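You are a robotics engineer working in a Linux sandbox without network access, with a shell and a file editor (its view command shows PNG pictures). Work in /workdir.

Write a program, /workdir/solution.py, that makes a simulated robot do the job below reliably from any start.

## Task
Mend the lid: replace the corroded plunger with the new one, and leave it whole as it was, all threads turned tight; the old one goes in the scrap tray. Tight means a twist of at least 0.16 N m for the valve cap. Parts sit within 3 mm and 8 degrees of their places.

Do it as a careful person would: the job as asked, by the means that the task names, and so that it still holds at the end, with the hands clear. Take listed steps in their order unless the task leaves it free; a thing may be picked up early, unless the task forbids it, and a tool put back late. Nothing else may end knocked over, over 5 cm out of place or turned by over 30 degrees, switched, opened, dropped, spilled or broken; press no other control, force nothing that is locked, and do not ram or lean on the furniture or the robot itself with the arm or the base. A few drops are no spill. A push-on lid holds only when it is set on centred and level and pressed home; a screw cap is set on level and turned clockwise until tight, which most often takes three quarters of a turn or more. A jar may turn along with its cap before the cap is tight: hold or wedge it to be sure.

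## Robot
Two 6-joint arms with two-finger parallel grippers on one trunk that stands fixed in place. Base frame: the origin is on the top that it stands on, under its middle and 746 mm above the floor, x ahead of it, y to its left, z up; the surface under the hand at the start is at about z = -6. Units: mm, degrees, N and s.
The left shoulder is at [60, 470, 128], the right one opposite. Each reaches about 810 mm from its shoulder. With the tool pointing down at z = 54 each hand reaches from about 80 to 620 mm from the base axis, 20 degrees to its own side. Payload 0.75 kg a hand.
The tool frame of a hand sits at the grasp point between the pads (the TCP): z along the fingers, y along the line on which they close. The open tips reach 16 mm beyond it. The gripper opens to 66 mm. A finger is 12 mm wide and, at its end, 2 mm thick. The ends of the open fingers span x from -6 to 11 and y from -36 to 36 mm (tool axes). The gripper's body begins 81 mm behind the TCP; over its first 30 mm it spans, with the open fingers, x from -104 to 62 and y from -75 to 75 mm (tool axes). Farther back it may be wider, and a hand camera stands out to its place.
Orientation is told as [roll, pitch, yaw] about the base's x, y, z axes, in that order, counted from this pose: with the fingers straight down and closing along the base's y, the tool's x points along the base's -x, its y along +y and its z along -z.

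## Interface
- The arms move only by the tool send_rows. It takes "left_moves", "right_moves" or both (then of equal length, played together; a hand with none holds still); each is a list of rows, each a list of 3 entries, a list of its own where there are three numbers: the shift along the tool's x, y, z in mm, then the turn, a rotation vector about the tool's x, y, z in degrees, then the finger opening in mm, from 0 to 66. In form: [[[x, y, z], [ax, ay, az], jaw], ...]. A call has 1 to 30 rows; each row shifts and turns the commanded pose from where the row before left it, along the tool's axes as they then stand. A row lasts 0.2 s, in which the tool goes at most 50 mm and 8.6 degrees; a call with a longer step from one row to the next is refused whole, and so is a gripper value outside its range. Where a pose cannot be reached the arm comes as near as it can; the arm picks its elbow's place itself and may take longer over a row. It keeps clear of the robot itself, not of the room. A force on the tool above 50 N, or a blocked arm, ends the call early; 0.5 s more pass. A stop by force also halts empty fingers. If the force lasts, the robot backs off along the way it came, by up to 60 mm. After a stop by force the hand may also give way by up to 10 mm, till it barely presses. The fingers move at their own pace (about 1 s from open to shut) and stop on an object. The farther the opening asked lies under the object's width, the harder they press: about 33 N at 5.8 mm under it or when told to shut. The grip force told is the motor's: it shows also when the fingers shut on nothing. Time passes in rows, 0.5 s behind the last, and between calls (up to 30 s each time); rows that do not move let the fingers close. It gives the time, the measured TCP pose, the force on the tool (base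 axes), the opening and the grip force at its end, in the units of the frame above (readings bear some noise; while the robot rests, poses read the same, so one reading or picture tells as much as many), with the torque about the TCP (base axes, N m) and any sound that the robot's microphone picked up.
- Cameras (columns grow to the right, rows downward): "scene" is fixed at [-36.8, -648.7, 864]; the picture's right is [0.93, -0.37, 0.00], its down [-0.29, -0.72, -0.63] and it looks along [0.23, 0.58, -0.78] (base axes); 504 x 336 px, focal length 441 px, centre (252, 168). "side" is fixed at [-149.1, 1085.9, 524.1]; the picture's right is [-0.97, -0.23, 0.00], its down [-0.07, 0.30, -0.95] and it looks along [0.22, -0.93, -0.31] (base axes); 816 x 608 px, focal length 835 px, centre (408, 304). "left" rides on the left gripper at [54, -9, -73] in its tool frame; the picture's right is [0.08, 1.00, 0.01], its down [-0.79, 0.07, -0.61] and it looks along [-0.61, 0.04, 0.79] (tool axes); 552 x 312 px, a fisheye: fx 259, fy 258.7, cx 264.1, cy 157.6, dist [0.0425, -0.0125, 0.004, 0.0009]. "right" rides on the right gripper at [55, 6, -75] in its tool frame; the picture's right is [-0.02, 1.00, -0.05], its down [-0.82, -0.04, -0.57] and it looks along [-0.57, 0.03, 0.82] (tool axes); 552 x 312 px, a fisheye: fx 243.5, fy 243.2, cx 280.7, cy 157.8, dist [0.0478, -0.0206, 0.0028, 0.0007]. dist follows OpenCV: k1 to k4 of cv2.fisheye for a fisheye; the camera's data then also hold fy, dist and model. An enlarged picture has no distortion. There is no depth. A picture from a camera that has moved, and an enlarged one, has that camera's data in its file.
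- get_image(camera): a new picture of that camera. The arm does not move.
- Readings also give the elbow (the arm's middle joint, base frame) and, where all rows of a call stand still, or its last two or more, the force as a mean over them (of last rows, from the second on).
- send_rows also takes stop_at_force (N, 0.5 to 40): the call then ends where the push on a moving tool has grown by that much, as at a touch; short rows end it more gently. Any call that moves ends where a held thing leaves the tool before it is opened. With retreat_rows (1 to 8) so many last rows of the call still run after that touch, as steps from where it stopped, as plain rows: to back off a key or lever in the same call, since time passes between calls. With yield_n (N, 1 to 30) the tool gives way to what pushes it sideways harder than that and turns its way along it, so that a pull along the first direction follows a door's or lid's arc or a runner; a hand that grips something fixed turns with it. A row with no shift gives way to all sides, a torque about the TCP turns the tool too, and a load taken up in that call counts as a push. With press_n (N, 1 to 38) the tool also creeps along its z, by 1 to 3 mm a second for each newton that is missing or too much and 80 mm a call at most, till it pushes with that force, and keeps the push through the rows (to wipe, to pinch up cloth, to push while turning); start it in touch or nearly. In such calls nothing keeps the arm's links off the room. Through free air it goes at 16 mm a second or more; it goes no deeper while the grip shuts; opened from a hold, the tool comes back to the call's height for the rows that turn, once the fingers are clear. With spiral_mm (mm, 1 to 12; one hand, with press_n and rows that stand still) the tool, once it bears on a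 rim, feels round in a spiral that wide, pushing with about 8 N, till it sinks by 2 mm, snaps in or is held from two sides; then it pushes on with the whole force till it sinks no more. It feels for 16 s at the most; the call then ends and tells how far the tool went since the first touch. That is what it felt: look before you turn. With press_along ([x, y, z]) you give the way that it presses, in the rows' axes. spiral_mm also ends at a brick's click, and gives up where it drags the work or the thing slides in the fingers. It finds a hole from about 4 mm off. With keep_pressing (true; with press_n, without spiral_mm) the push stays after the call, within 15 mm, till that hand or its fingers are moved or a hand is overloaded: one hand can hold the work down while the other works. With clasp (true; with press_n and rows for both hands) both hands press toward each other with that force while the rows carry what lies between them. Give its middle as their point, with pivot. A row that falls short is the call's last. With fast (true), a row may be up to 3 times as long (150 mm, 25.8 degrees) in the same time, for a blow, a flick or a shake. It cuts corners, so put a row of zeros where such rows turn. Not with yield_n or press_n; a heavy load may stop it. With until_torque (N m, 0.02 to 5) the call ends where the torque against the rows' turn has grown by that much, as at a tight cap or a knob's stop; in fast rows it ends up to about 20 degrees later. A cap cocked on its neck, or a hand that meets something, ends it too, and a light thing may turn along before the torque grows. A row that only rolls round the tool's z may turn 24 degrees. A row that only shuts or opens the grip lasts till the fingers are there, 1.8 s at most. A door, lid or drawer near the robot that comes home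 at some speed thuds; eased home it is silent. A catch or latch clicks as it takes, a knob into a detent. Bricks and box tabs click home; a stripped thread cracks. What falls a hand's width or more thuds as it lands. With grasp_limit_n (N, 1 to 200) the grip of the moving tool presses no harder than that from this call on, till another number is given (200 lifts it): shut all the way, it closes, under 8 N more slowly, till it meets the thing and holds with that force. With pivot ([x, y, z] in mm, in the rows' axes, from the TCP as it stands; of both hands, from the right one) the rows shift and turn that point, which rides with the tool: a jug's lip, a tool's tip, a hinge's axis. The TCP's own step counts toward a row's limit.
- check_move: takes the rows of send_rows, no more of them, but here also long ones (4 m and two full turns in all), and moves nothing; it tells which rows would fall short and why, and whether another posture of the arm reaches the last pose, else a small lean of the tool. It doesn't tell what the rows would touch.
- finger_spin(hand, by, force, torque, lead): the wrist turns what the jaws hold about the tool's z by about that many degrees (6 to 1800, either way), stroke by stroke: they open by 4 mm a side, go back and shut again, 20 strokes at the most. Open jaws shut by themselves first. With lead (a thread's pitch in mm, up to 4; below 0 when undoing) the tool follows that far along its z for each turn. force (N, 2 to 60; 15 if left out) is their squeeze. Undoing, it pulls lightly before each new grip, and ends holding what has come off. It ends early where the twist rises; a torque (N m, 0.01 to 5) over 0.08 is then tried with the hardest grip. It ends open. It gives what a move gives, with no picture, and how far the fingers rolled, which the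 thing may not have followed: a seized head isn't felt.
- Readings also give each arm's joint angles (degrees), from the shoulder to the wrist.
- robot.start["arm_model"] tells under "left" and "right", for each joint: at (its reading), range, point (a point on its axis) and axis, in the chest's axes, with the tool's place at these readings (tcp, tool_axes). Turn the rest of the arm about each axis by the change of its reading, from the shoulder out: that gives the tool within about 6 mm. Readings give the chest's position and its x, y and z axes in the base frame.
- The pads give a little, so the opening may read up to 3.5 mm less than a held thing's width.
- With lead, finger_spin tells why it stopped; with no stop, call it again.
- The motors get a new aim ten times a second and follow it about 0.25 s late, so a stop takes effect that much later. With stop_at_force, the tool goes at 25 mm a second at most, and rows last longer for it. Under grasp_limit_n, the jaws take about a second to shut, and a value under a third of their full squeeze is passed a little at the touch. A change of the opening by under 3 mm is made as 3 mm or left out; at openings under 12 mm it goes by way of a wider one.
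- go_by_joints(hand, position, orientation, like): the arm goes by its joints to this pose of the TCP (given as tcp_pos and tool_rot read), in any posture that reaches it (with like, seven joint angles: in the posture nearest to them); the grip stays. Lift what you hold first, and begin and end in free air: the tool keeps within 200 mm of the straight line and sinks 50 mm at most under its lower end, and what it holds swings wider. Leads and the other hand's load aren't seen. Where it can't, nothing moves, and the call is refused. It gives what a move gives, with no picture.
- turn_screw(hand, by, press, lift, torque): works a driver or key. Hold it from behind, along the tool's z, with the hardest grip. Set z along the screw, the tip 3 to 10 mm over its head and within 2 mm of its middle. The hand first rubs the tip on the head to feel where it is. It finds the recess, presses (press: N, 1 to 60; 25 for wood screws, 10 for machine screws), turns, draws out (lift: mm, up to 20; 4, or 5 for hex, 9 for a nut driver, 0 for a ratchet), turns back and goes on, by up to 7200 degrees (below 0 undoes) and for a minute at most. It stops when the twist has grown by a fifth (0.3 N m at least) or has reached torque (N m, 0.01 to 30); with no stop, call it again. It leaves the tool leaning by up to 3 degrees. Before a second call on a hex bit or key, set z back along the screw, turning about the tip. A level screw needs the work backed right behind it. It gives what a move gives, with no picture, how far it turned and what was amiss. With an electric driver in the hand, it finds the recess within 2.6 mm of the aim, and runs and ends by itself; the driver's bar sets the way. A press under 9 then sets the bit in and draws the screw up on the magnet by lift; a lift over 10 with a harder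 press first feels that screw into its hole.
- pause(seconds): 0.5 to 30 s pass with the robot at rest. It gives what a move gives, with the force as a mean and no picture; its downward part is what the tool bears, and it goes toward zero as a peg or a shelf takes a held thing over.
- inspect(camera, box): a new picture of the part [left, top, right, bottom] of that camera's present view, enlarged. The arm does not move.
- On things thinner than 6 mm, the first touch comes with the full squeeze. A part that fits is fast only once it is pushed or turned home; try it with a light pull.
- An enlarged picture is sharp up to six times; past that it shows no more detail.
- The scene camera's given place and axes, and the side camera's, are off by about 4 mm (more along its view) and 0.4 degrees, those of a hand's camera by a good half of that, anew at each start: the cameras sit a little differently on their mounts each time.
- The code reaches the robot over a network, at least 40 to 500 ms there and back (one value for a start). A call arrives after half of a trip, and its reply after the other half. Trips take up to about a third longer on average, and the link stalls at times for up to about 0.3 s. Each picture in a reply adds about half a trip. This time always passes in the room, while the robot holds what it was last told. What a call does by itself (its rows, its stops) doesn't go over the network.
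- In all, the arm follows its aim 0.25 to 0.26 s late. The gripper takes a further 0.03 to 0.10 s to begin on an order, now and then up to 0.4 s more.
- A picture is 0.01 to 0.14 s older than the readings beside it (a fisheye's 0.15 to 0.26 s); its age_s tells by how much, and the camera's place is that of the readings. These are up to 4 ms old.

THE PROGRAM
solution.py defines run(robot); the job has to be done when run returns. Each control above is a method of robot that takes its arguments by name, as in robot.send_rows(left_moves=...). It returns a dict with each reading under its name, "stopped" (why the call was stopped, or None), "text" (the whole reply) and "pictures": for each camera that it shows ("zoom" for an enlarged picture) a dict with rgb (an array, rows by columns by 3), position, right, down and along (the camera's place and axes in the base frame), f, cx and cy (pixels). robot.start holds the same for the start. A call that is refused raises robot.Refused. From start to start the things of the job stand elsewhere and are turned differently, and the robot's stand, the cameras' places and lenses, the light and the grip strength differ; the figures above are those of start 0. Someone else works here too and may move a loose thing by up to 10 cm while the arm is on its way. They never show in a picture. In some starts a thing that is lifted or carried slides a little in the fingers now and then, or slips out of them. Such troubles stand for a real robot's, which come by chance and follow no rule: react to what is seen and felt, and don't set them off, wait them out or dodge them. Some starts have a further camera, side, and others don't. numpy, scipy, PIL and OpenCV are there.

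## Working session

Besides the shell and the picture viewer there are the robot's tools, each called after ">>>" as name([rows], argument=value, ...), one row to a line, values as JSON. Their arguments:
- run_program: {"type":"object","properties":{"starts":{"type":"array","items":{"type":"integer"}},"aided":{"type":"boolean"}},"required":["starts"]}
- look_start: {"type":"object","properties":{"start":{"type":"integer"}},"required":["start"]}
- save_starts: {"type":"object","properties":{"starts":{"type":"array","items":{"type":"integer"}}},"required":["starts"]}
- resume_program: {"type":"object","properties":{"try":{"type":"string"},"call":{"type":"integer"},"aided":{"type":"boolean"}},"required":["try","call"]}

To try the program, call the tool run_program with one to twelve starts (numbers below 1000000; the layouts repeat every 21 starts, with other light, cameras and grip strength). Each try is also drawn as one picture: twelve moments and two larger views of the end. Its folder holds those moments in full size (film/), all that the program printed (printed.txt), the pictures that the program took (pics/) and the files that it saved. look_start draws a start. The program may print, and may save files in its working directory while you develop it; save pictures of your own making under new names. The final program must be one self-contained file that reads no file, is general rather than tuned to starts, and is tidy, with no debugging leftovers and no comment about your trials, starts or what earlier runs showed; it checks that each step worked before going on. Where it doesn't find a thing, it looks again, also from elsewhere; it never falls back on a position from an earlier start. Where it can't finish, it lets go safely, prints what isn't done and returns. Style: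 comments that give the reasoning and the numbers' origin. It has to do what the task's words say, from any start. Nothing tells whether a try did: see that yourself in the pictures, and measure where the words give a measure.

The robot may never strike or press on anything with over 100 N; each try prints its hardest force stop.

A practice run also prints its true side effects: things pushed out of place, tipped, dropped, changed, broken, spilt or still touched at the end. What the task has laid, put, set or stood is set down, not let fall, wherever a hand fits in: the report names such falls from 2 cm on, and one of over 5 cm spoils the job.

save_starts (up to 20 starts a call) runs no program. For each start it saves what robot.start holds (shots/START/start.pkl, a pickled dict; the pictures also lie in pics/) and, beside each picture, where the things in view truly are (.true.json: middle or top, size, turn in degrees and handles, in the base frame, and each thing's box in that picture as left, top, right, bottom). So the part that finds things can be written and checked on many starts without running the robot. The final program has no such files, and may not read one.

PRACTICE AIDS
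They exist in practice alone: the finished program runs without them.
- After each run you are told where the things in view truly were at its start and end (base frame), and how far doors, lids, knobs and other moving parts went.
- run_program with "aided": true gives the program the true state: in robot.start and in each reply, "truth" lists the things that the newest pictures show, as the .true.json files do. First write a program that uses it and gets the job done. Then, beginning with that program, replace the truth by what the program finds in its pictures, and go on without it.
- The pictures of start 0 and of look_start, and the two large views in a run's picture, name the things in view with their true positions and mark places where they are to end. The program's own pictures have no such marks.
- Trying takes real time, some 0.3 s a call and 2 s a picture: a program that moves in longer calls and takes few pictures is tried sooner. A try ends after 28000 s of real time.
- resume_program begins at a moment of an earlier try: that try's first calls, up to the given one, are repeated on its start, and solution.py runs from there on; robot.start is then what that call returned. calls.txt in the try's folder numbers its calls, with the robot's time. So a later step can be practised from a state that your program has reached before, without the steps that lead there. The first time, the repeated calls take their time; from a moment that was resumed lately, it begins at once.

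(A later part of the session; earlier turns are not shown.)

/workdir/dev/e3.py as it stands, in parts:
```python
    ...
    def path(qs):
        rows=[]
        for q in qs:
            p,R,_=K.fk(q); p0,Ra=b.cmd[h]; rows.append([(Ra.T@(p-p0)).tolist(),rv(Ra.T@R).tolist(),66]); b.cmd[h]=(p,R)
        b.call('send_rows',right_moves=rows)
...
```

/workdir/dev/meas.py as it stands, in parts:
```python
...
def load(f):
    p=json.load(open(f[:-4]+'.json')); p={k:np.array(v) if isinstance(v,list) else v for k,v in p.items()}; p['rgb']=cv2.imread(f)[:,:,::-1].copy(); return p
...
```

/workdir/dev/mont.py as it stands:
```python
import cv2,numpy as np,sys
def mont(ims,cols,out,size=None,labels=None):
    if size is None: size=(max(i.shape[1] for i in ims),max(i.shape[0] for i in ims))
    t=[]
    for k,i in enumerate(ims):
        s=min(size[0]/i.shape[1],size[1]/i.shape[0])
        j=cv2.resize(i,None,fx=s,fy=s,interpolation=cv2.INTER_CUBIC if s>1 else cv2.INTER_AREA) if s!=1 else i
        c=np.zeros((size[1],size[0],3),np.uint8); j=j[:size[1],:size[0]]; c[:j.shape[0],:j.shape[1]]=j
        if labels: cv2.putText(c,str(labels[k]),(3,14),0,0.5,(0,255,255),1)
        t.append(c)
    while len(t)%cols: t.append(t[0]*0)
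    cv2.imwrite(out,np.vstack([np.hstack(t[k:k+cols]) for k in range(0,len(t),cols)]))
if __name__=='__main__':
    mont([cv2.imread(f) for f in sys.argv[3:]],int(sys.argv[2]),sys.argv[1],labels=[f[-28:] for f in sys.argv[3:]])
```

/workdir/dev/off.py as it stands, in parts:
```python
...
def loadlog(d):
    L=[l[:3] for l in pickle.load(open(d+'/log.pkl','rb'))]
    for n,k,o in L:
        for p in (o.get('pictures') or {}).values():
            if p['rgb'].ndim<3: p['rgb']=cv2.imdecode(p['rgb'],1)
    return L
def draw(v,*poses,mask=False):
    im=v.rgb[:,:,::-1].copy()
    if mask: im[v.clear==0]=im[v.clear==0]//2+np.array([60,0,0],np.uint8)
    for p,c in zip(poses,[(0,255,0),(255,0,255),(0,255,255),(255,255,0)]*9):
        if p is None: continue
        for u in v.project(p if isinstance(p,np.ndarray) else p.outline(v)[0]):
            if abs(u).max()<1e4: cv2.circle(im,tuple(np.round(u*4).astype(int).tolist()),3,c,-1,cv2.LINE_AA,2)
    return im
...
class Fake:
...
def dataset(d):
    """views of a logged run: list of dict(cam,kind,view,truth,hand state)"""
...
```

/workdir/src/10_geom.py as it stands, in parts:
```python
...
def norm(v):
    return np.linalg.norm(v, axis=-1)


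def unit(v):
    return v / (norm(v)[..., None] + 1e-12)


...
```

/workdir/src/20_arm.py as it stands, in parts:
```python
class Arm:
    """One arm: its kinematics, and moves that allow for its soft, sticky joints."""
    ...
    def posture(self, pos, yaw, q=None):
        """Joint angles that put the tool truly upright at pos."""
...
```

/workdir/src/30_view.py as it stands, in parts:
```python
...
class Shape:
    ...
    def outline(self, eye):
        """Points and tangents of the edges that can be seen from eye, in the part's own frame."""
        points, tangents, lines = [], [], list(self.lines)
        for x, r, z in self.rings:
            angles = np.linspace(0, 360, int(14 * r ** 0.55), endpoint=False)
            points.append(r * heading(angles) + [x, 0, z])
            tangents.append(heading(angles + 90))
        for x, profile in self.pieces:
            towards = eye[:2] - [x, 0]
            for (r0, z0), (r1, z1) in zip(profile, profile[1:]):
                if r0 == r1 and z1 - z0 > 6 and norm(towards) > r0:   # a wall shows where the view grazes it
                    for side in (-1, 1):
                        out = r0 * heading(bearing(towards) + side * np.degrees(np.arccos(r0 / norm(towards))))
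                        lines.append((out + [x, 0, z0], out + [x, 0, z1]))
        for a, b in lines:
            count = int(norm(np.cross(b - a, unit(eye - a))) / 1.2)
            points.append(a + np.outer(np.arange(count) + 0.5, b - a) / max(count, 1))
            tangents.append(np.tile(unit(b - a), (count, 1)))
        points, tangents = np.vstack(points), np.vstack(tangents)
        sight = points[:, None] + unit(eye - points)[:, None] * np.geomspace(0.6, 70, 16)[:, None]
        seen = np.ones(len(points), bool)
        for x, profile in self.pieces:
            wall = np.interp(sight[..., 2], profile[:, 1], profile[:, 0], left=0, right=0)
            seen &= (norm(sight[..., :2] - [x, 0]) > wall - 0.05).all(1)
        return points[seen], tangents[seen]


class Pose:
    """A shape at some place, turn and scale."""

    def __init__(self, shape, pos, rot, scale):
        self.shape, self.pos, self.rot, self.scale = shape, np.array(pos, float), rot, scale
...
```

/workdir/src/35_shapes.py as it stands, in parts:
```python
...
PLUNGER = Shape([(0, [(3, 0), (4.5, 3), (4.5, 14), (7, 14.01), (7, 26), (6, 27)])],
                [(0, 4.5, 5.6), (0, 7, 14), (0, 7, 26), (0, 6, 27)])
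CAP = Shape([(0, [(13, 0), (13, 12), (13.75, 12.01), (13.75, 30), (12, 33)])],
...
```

View /workdir/dev/a.png

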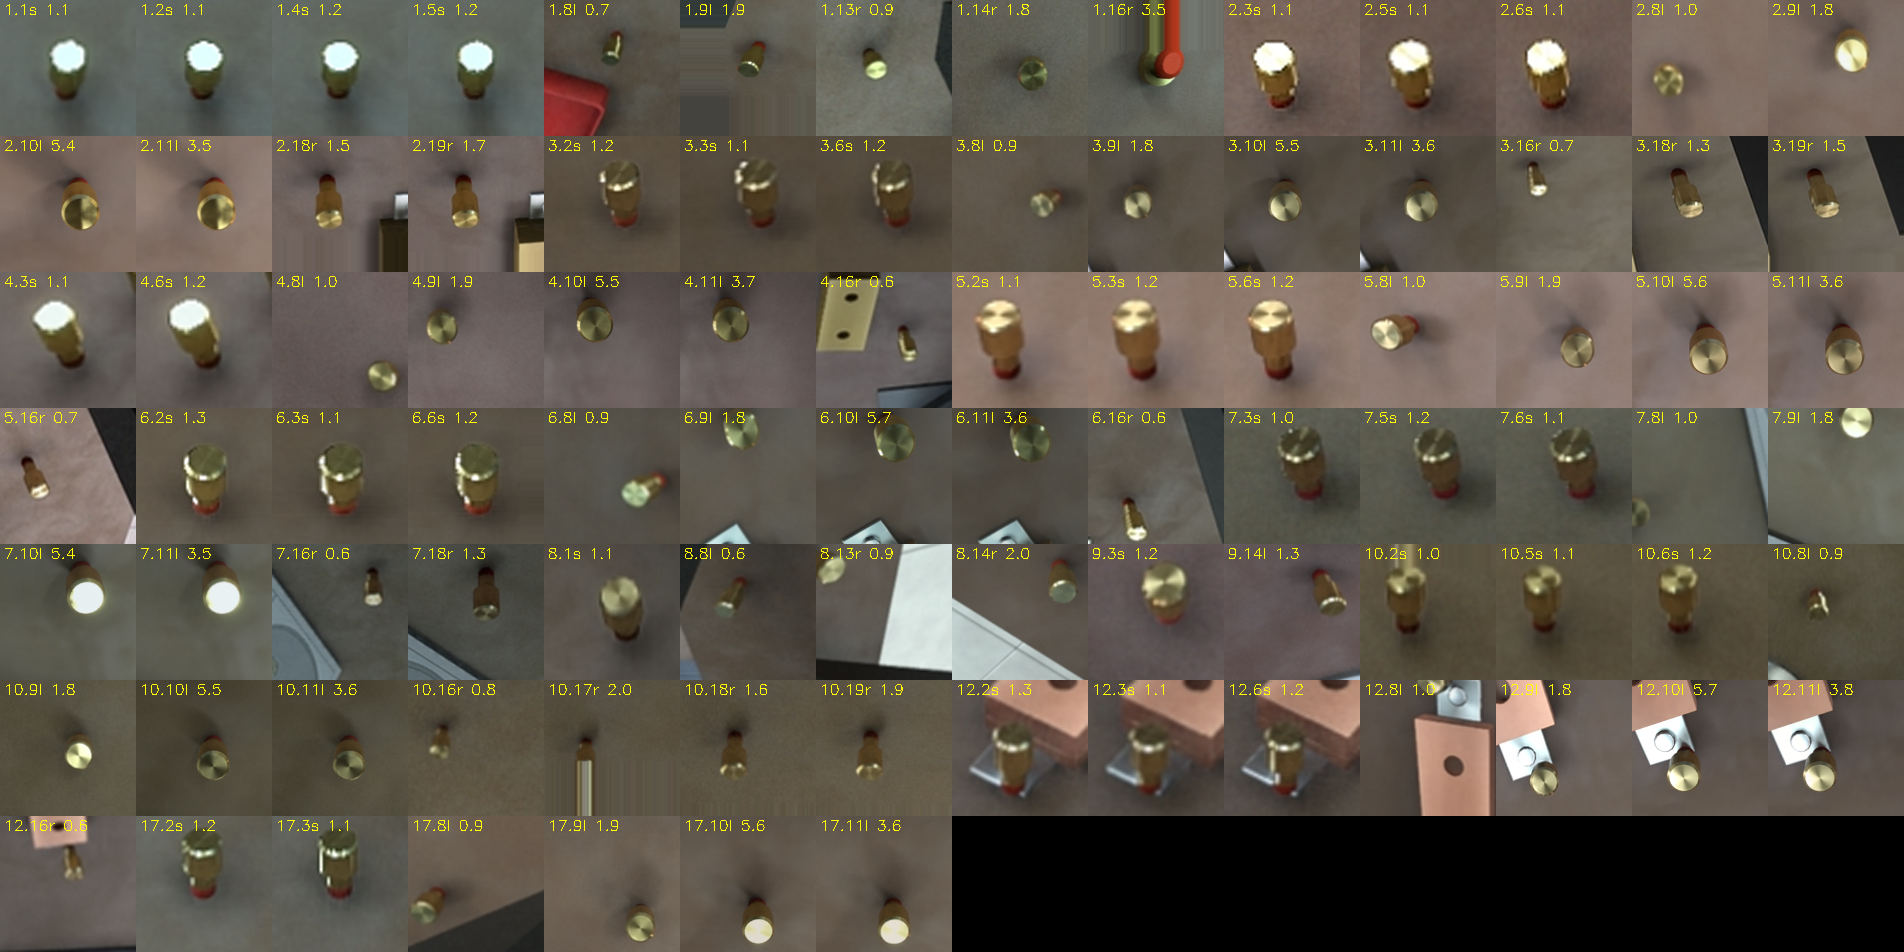

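```bash
cd /workdir && cat > /tmp/v.py <<'E'
exec(open('dev/off.py').read())
ims=[];lab=[]
for k in (1,8):
    H,D=dataset(f'runs/019_start{k}')
    for j,d in enumerate(D):
        if j>12: print(k,j,d['i'],d['T']['new plunger'])
        if j in(14,15,16,18): ims.append(draw(d['v'])); lab.append(f'{k}.{j}')
mont(ims,4,'dev/a.png',size=(400,400),labels=lab)
E
python /tmp/v.py; tail -12 runs/019_start1/printed.txt | cut -c1-400;  tail -12 runs/019_start8/printed.txt | cut -c1-400
```

```text
1 13 24 {'name': 'new plunger', 'centre': [126.0, -93.0, 4.0], 'size': [13.0, 13.0, 25.0], 'yaw': -31.0, 'tilt': 0, 'foot_top_z': [-9.0, 17.0]}
1 14 27 {'name': 'new plunger', 'centre': [126.0, -93.0, 4.0], 'size': [13.0, 13.0, 25.0], 'yaw': -31.0, 'tilt': 0, 'foot_top_z': [-9.0, 17.0]}
1 15 29 {'name': 'new plunger', 'centre': [115.0, -39.0, 4.0], 'size': [13.0, 13.0, 25.0], 'yaw': 52.0, 'tilt': 180, 'foot_top_z': [-9.0, 17.0]}
1 16 30 {'name': 'new plunger', 'centre': [115.0, -39.0, 4.0], 'size': [13.0, 13.0, 25.0], 'yaw': 52.0, 'tilt': 180, 'foot_top_z': [-9.0, 17.0]}
1 17 34 {'name': 'new plunger', 'centre': [115.0, -39.0, 4.0], 'size': [13.0, 13.0, 25.0], 'yaw': 52.0, 'tilt': 180, 'foot_top_z': [-9.0, 17.0]}
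1 18 36 {'name': 'new plunger', 'centre': [115.0, -39.0, 4.0], 'size': [13.0, 13.0, 25.0], 'yaw': 52.0, 'tilt': 180, 'foot_top_z': [-9.0, 17.0]}
1 19 37 {'name': 'new plunger', 'centre': [115.0, -39.0, 4.0], 'size': [13.0, 13.0, 25.0], 'yaw': 52.0, 'tilt': 180, 'foot_top_z': [-9.0, 17.0]}
8 13 24 {'name': 'new plunger', 'centre': [8.0, -142.0, 9.0], 'size': [14.0, 14.0, 28.0], 'yaw': -121.0, 'tilt': 0, 'foot_top_z': [-5.0, 23.0]}
8 14 27 {'name': 'new plunger', 'centre': [8.0, -142.0, 9.0], 'size': [14.0, 14.0, 28.0], 'yaw': -121.0, 'tilt': 0, 'foot_top_z': [-5.0, 23.0]}
8 15 29 {'name': 'new plunger', 'centre': [15.0, -64.0, 2.0], 'size': [14.0, 14.0, 28.0], 'yaw': 175.0, 'tilt': 90, 'foot_top_z': [-7.0, 12.0]}
8 16 30 {'name': 'new plunger', 'centre': [15.0, -64.0, 2.0], 'size': [14.0, 14.0, 28.0], 'yaw': 175.0, 'tilt': 90, 'foot_top_z': [-7.0, 12.0]}
8 17 34 {'name': 'new plunger', 'centre': [15.0, -64.0, 2.0], 'size': [14.0, 14.0, 28.0], 'yaw': 175.0, 'tilt': 90, 'foot_top_z': [-7.0, 12.0]}
8 18 36 {'name': 'new plunger', 'centre': [15.0, -64.0, 2.0], 'size': [14.0, 14.0, 28.0], 'yaw': 175.0, 'tilt': 90, 'foot_top_z': [-7.0, 12.0]}
8 19 37 {'name': 'new plunger', 'centre': [15.0, -64.0, 2.0], 'size': [14.0, 14.0, 28.0], 'yaw': 175.0, 'tilt': 90, 'foot_top_z': [-7.0, 12.0]}
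 12 [217.8 226.3 276.4] yaw -90.0 roll 32.6 ax [0.3 0.8] F [-2.9  5.6 -5.5] Mz 0.07 w 65.9 b [-0.03  0.24 -0.66  0.03  0.25 -0.3 ]
 15 [170.7 142.  229.7] yaw -71.7 roll 0.3 ax [0.25 0.19] F [-1.5  7.9 -3.5] Mz -0.12 w 65.9 b [-0.31  0.09 -0.59  0.21  0.21 -0.11]
 17 [195.9  79.9 111.3] yaw -71.0 roll 0.0 ax [0.28 0.1 ] F [-3.3  8.7 -1.2] Mz -0.1 w 65.9 b [ 0.06 -0.25  0.12  0.41 -0.16 -0.14]
 22 [ 216.5 -226.3  277.2] yaw 90.3 roll -32.5 ax [ 0.61 -1.  ] F [-4.5 -5.8 -5.4] Mz -0.11 w 65.9 b [-0.19  0.2  -0.54  0.22  0.17 -0.26]
 28 [129.5 -90.4  61.6] yaw -36.7 roll 116.3 ax [0.12 0.16] F [-0.5  1.5  4.2] Mz -0.12 w 65.9 b [ 0.07 -0.29  0.29  0.5  -0.12 -0.44]
 33 [176.5 -28.6 224.7] yaw 75.3 roll -0.0 ax [ 0.11 -1.17] F [ -2.9 -12.8  -6. ] Mz -0.09 w 65.9 b [-0.42 -0.69  0.54  0.68 -0.57 -0.53]
 35 [197.3  33.3 110.1] yaw 75.0 roll -0.4 ax [-0.02  0.32] F [ -3.9 -14.8  -2. ] Mz -0.08 w 65.9 b [ 0.04 -0.84  0.75  0.68 -0.34 -0.23]
every row is in reach
 12 [220.9 229.8 278.7] yaw -89.4 roll 32.8 ax [0.39 1.  ] F [-3.6  5.1 -5.3] Mz 0.12 w 66.1 b [-0.62 -0.34 -0.34  0.94 -0.14 -0.62]
 15 [228.5 -10.8 225.7] yaw -71.6 roll 1.0 ax [-0.19  0.57] F [-5.2 16.  -7.9] Mz -0.1 w 66.1 b [-0.35 -0.48 -1.03  0.94  0.05  0.29]
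 17 [246.7 -66.5 109.3] yaw -71.0 roll 0.2 ax [0.06 0.13] F [-4.5 18.7 -3.5] Mz -0.13 w 66.1 b [-0.24 -2.24  2.1   0.94 -1.43  0.46]
 22 [ 219.9 -231.2  280. ] yaw 89.9 roll -33.5 ax [-0.  -0.8] F [-4.7 -6.1 -6.4] Mz -0.07 w 66.1 b [-0.2  -0.67 -0.1   0.6  -0.28 -0.44]
 28 [   1.  -136.6   59.4] yaw 231.9 roll -131.1 ax [0.51 0.49] F [-0.1  9.1 -1.6] Mz 0.04 w 66.1 b [  8.44 -16.87  21.91   1.41  -5.92 -19.23]
 33 [ 229.6 -250.5  240.3] yaw 62.5 roll -10.9 ax [-0.98  0.28] F [-5.2 -4.6 -5.5] Mz 0.12 w 66.1 b [ -0.7    2.32  -0.22   0.46  -2.53 -27.62]
 35 [ 296.5 -146.9  105.4] yaw 61.6 roll -7.9 ax [-0.37 -0.48] F [-4.3 -8.2 -0.4] Mz 0.06 w 66.1 b [  7.31   0.18   1.82   0.46  -3.05 -19.8 ]
every row is in reach
```

View /workdir/dev/a.png

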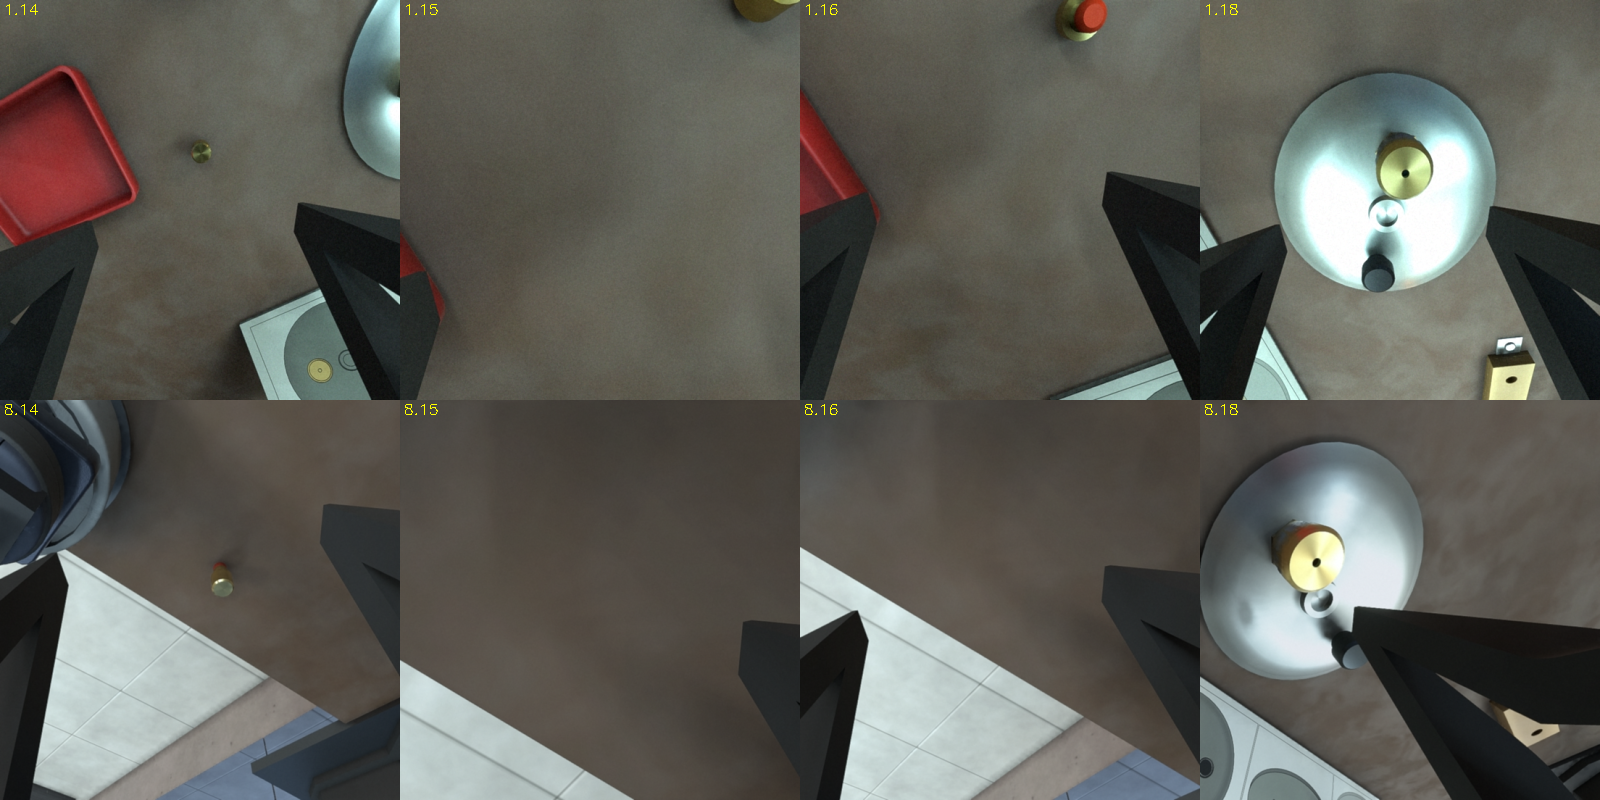

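```bash
cd /workdir && sed -n 24,32p runs/019_start1/calls.txt | cut -c1-300; cat > /tmp/v.py <<'E'
exec(open('dev/off.py').read())
for k in (1,8):
    L=loadlog(f'runs/019_start{k}')
    for i in range(24,30):
        n,kw,o=L[i]
        print(k,i,n,o['time'] if 'time' in o else '',o.get('right_tcp_pos'),np.sum([m[0] for m in kw['right_moves']],0) if 'right_moves' in kw else '',[ (t['centre'],t['tilt']) for t in o.get('truth') or [] if t['name']=='new plunger'], [l for l in o['text'].split('\n') if not l.startswith(('left_','right_','chest','time'))][:3])
E
python /tmp/v.py | cut -c1-600; ls runs/019_start1/film
```

```text
24 30.8 s inspect
25 35.3 s send_rows
26 37.5 s send_rows
27 37.9 s inspect
28 40.7 s send_rows
29 41.1 s inspect
30 41.6 s inspect
31 43.2 s send_rows
32 45.1 s send_rows
1 24 inspect  None  [([126.0, -93.0, 4.0], 0)] ['1.56 times; it has an f, cx and cy of its own']
1 25 send_rows 35.3 [221.9, -228.9, 202.3] [ 1.83 -3.48 80.33] [([126.0, -93.0, 4.0], 0)] ["right joints allow a turn about the tool's z of: [80.0, -260.0]"]
1 26 send_rows 37.5 [124.1, -94.2, 151.1] [162.78  53.43  45.52] [([126.0, -93.0, 4.0], 0)] ["right joints allow a turn about the tool's z of: [50.0, -290.0]"]
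1 27 inspect  None  [([126.0, -93.0, 4.0], 0)] ['1.74 times; it has an f, cx and cy of its own']
1 28 send_rows 40.7 [129.5, -90.4, 61.6] [-7.28  2.04 95.14] [([114.0, -33.0, 5.0], 152)] ["right joints allow a turn about the tool's z of: [60.0, -290.0]"]
1 29 inspect  None  [([115.0, -39.0, 4.0], 180)] ['3.22 times; it has an f, cx and cy of its own']
8 24 inspect  None  [([8.0, -142.0, 9.0], 0)] ['1.62 times; it has an f, cx and cy of its own']
8 25 send_rows 25.2 [218.4, -228.0, 215.5] [ 3.67  0.23 83.21] [([8.0, -142.0, 9.0], 0)] ['right hand out of reach, approached as far as the arm can: row 19 (row 19: joint 6 at its end (1 is at the shoulder); short by 2.0 mm and 4.0 degrees)', "right joints allow a turn about the tool's z of: [350.0, 0.0]"]
8 26 send_rows 27.4 [72.9, -58.3, 155.6] [  45.3  -220.92   55.51] [([8.0, -142.0, 9.0], 0)] ["right joints allow a turn about the tool's z of: [310.0, -30.0]"]
8 27 inspect  None  [([8.0, -142.0, 9.0], 0)] ['2.26 times; it has an f, cx and cy of its own']
8 28 send_rows 30.4 [1.0, -136.6, 59.4] [-110.76   -5.53   94.08] [([15.0, -64.0, 2.0], 90)] ["right joints allow a turn about the tool's z of: [300.0, -40.0]"]
8 29 inspect  None  [([15.0, -64.0, 2.0], 90)] ['3.13 times; it has an f, cx and cy of its own']
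00_0s.png
01_6s.png
02_9s.png
03_16s.png
04_21s.png
05_30s.png
06_30s.png
07_35s.png
08_41s.png
09_49s.png
10_58s.png
11_58s.png
```

```bash
cd /workdir && cat > /tmp/v.py <<'E'
exec(open('dev/off.py').read())
S=pickle.load(open('shots/0/start.pkl','rb'))
for h in('left','right'):
    a=Arm(Fake(S),h); print(h,a.q_model,a.limits.tolist()); print(np.c_[a.points,a.axes],a.tcp_model)
a=Arm(Fake(S),'right')
for r in (130,170,250,350,450,550,580):
    print(r,[ a.posture(a.shoulder*[1,1,0]+[0,r,z],90).round(0)[1:5].tolist() for z in (20,110,250)])
ims=[cv2.imread(f) for f in ('start0/pics/000_side.png','runs/019_start17/film/05_'+os.path.basename(glob.glob('runs/019_start17/film/05_*')[0])[3:],glob.glob('runs/019_start17/film/04_*')[0],glob.glob('runs/019_start9/film/04_*')[0])]
mont(ims,2,'dev/a.png',size=(800,560))
E
python /tmp/v.py
```

```text
left [ 64.02  38.77  36.31   0.07 106.41  63.55] [[-175.0, 175.0], [-104.0, 70.0], [2.0, 178.0], [-175.0, 175.0], [-105.0, 126.0], [-175.0, 175.0]]
[[ 59.9  469.8   80.     0.     0.    -1.  ]
 [ 59.9  469.8  128.     0.9    0.44   0.  ]
 [162.5  259.2  324.7    0.9    0.44   0.  ]
 [247.2   85.5  376.2   -0.42   0.87  -0.26]
 [289.5   -1.4  401.9    0.9    0.44  -0.  ]
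 [288.2    1.   297.2    0.01  -0.02   1.  ]] [287.1   3.2 202.2]
right [  5.85  -8.64  79.38  -0.04 110.32   5.73] [[-175.0, 175.0], [-104.0, 70.0], [2.0, 178.0], [-175.0, 175.0], [-105.0, 126.0], [-175.0, 175.0]]
[[  59.9  -470.2    80.      0.      0.      1.  ]
 [  59.9  -470.2   128.     -0.1     0.99    0.  ]
 [  73.6  -468.8   433.6    -0.1     0.99    0.  ]
 [ 261.4  -449.5   499.6     0.94    0.1     0.33]
 [ 355.4  -439.9   532.6    -0.1     0.99   -0.  ]
 [ 353.4  -440.2   427.8    -0.02   -0.     -1.  ]] [ 351.8 -440.4  332.9]
130 [[-29.0, 161.0, -0.0, 48.0], [-43.0, 148.0, -0.0, 75.0], [-43.0, 121.0, -0.0, 102.0]]
170 [[-19.0, 154.0, -0.0, 45.0], [-33.0, 143.0, -0.0, 70.0], [-36.0, 117.0, -0.0, 98.0]]
250 [[-4.0, 139.0, -0.0, 45.0], [-16.0, 130.0, -0.0, 66.0], [-20.0, 107.0, -0.0, 94.0]]
350 [[12.0, 118.0, -0.0, 51.0], [3.0, 110.0, -0.0, 67.0], [-2.0, 88.0, -0.0, 94.0]]
450 [[27.0, 93.0, -0.0, 60.0], [20.0, 85.0, -0.0, 75.0], [19.0, 59.0, -0.0, 101.0]]
550 [[47.0, 57.0, -0.0, 76.0], [44.0, 45.0, -0.0, 91.0], [51.0, 6.0, -0.0, 123.0]]
580 [[56.0, 40.0, -0.0, 85.0], [64.0, 5.0, -0.0, 110.0], [53.0, 5.0, -0.0, 122.0]]
```

View /workdir/dev/a.png

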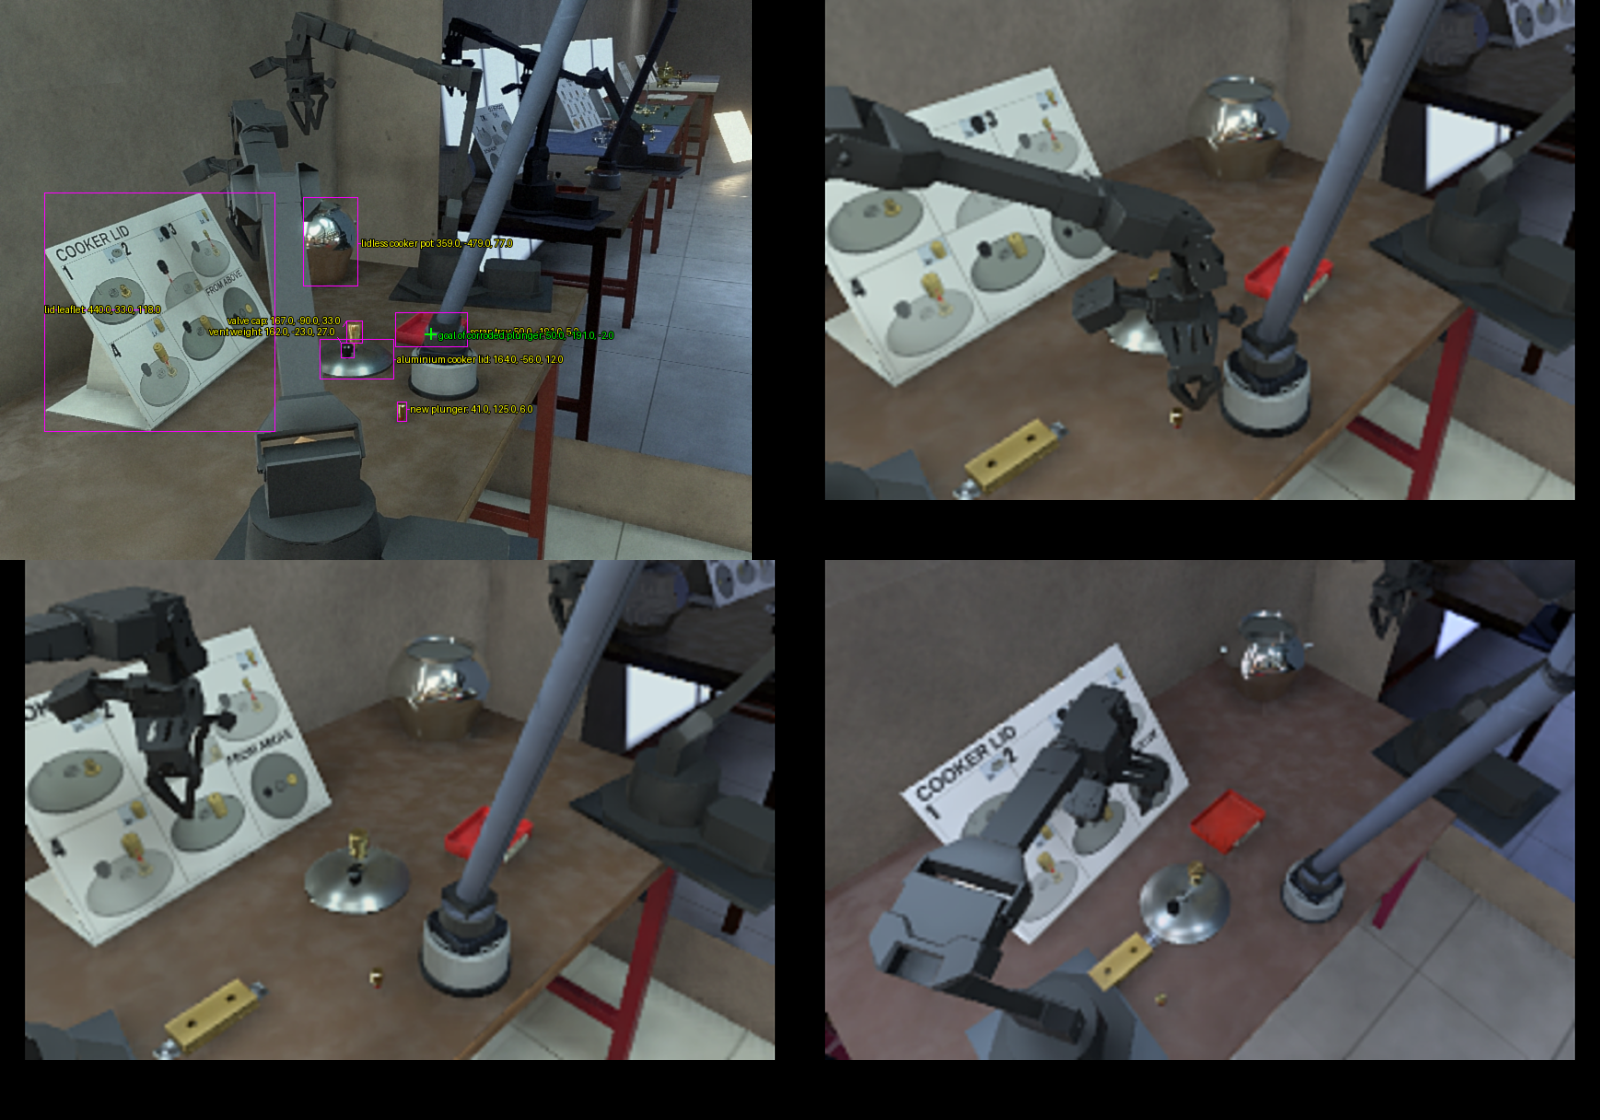

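```bash
cd /workdir && python - <<'E'
s=open('src/30_view.py').read()
s=s.replace('''        points, tangents = np.vstack(points), np.vstack(tangents)
        sight = points[:, None] + unit(eye - points)[:, None] * np.geomspace(0.6, 70, 16)[:, None]
        seen = np.ones(len(points), bool)
        for x, profile in self.pieces:
            wall = np.interp(sight[..., 2], profile[:, 1], profile[:, 0], left=0, right=0)
            seen &= (norm(sight[..., :2] - [x, 0]) > wall - 0.05).all(1)
        return points[seen], tangents[seen]
''','''        points, tangents = np.vstack(points), np.vstack(tangents)
        seen = self.shows(points, eye)
        return points[seen], tangents[seen]

    def shows(self, points, eye):
        """Which of these points the part itself does not hide from eye."""
        sight = points[:, None] + unit(eye - points)[:, None] * np.geomspace(0.6, 70, 16)[:, None]
        seen = np.ones(len(points), bool)
        for x, profile in self.pieces:
            wall = np.interp(sight[..., 2], profile[:, 1], profile[:, 0], left=0, right=0)
            seen &= (norm(sight[..., :2] - [x, 0]) > wall - 0.05).all(1)
        return seen
''')
open('src/30_view.py','w').write(s)
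s=open('src/35_shapes.py').read()
s=s.replace("[(0, 4.5, 5.6), (0, 7, 14)","[(0, 3, 0), (0, 4.5, 5.6), (0, 7, 14)")
open('src/35_shapes.py','w').write(s)
E
cat > /tmp/v.py <<'E'
exec(open('dev/off.py').read())
ims=[]
for r in ('018_start0','012_start0','013_start0','015_start0'):
    for n,k,o in loadlog('runs/'+r):
        if n=='inspect' and k['camera']=='right': ims.append(o['pictures']['zoom']['rgb'][:,:,::-1].copy())
    print(len(ims))
ims=ims[:6]+ims[6::2]
mont(ims[:24],8,'dev/a.png',size=(240,240))
E
python /tmp/v.py
```

```text
6
15
24
37
```

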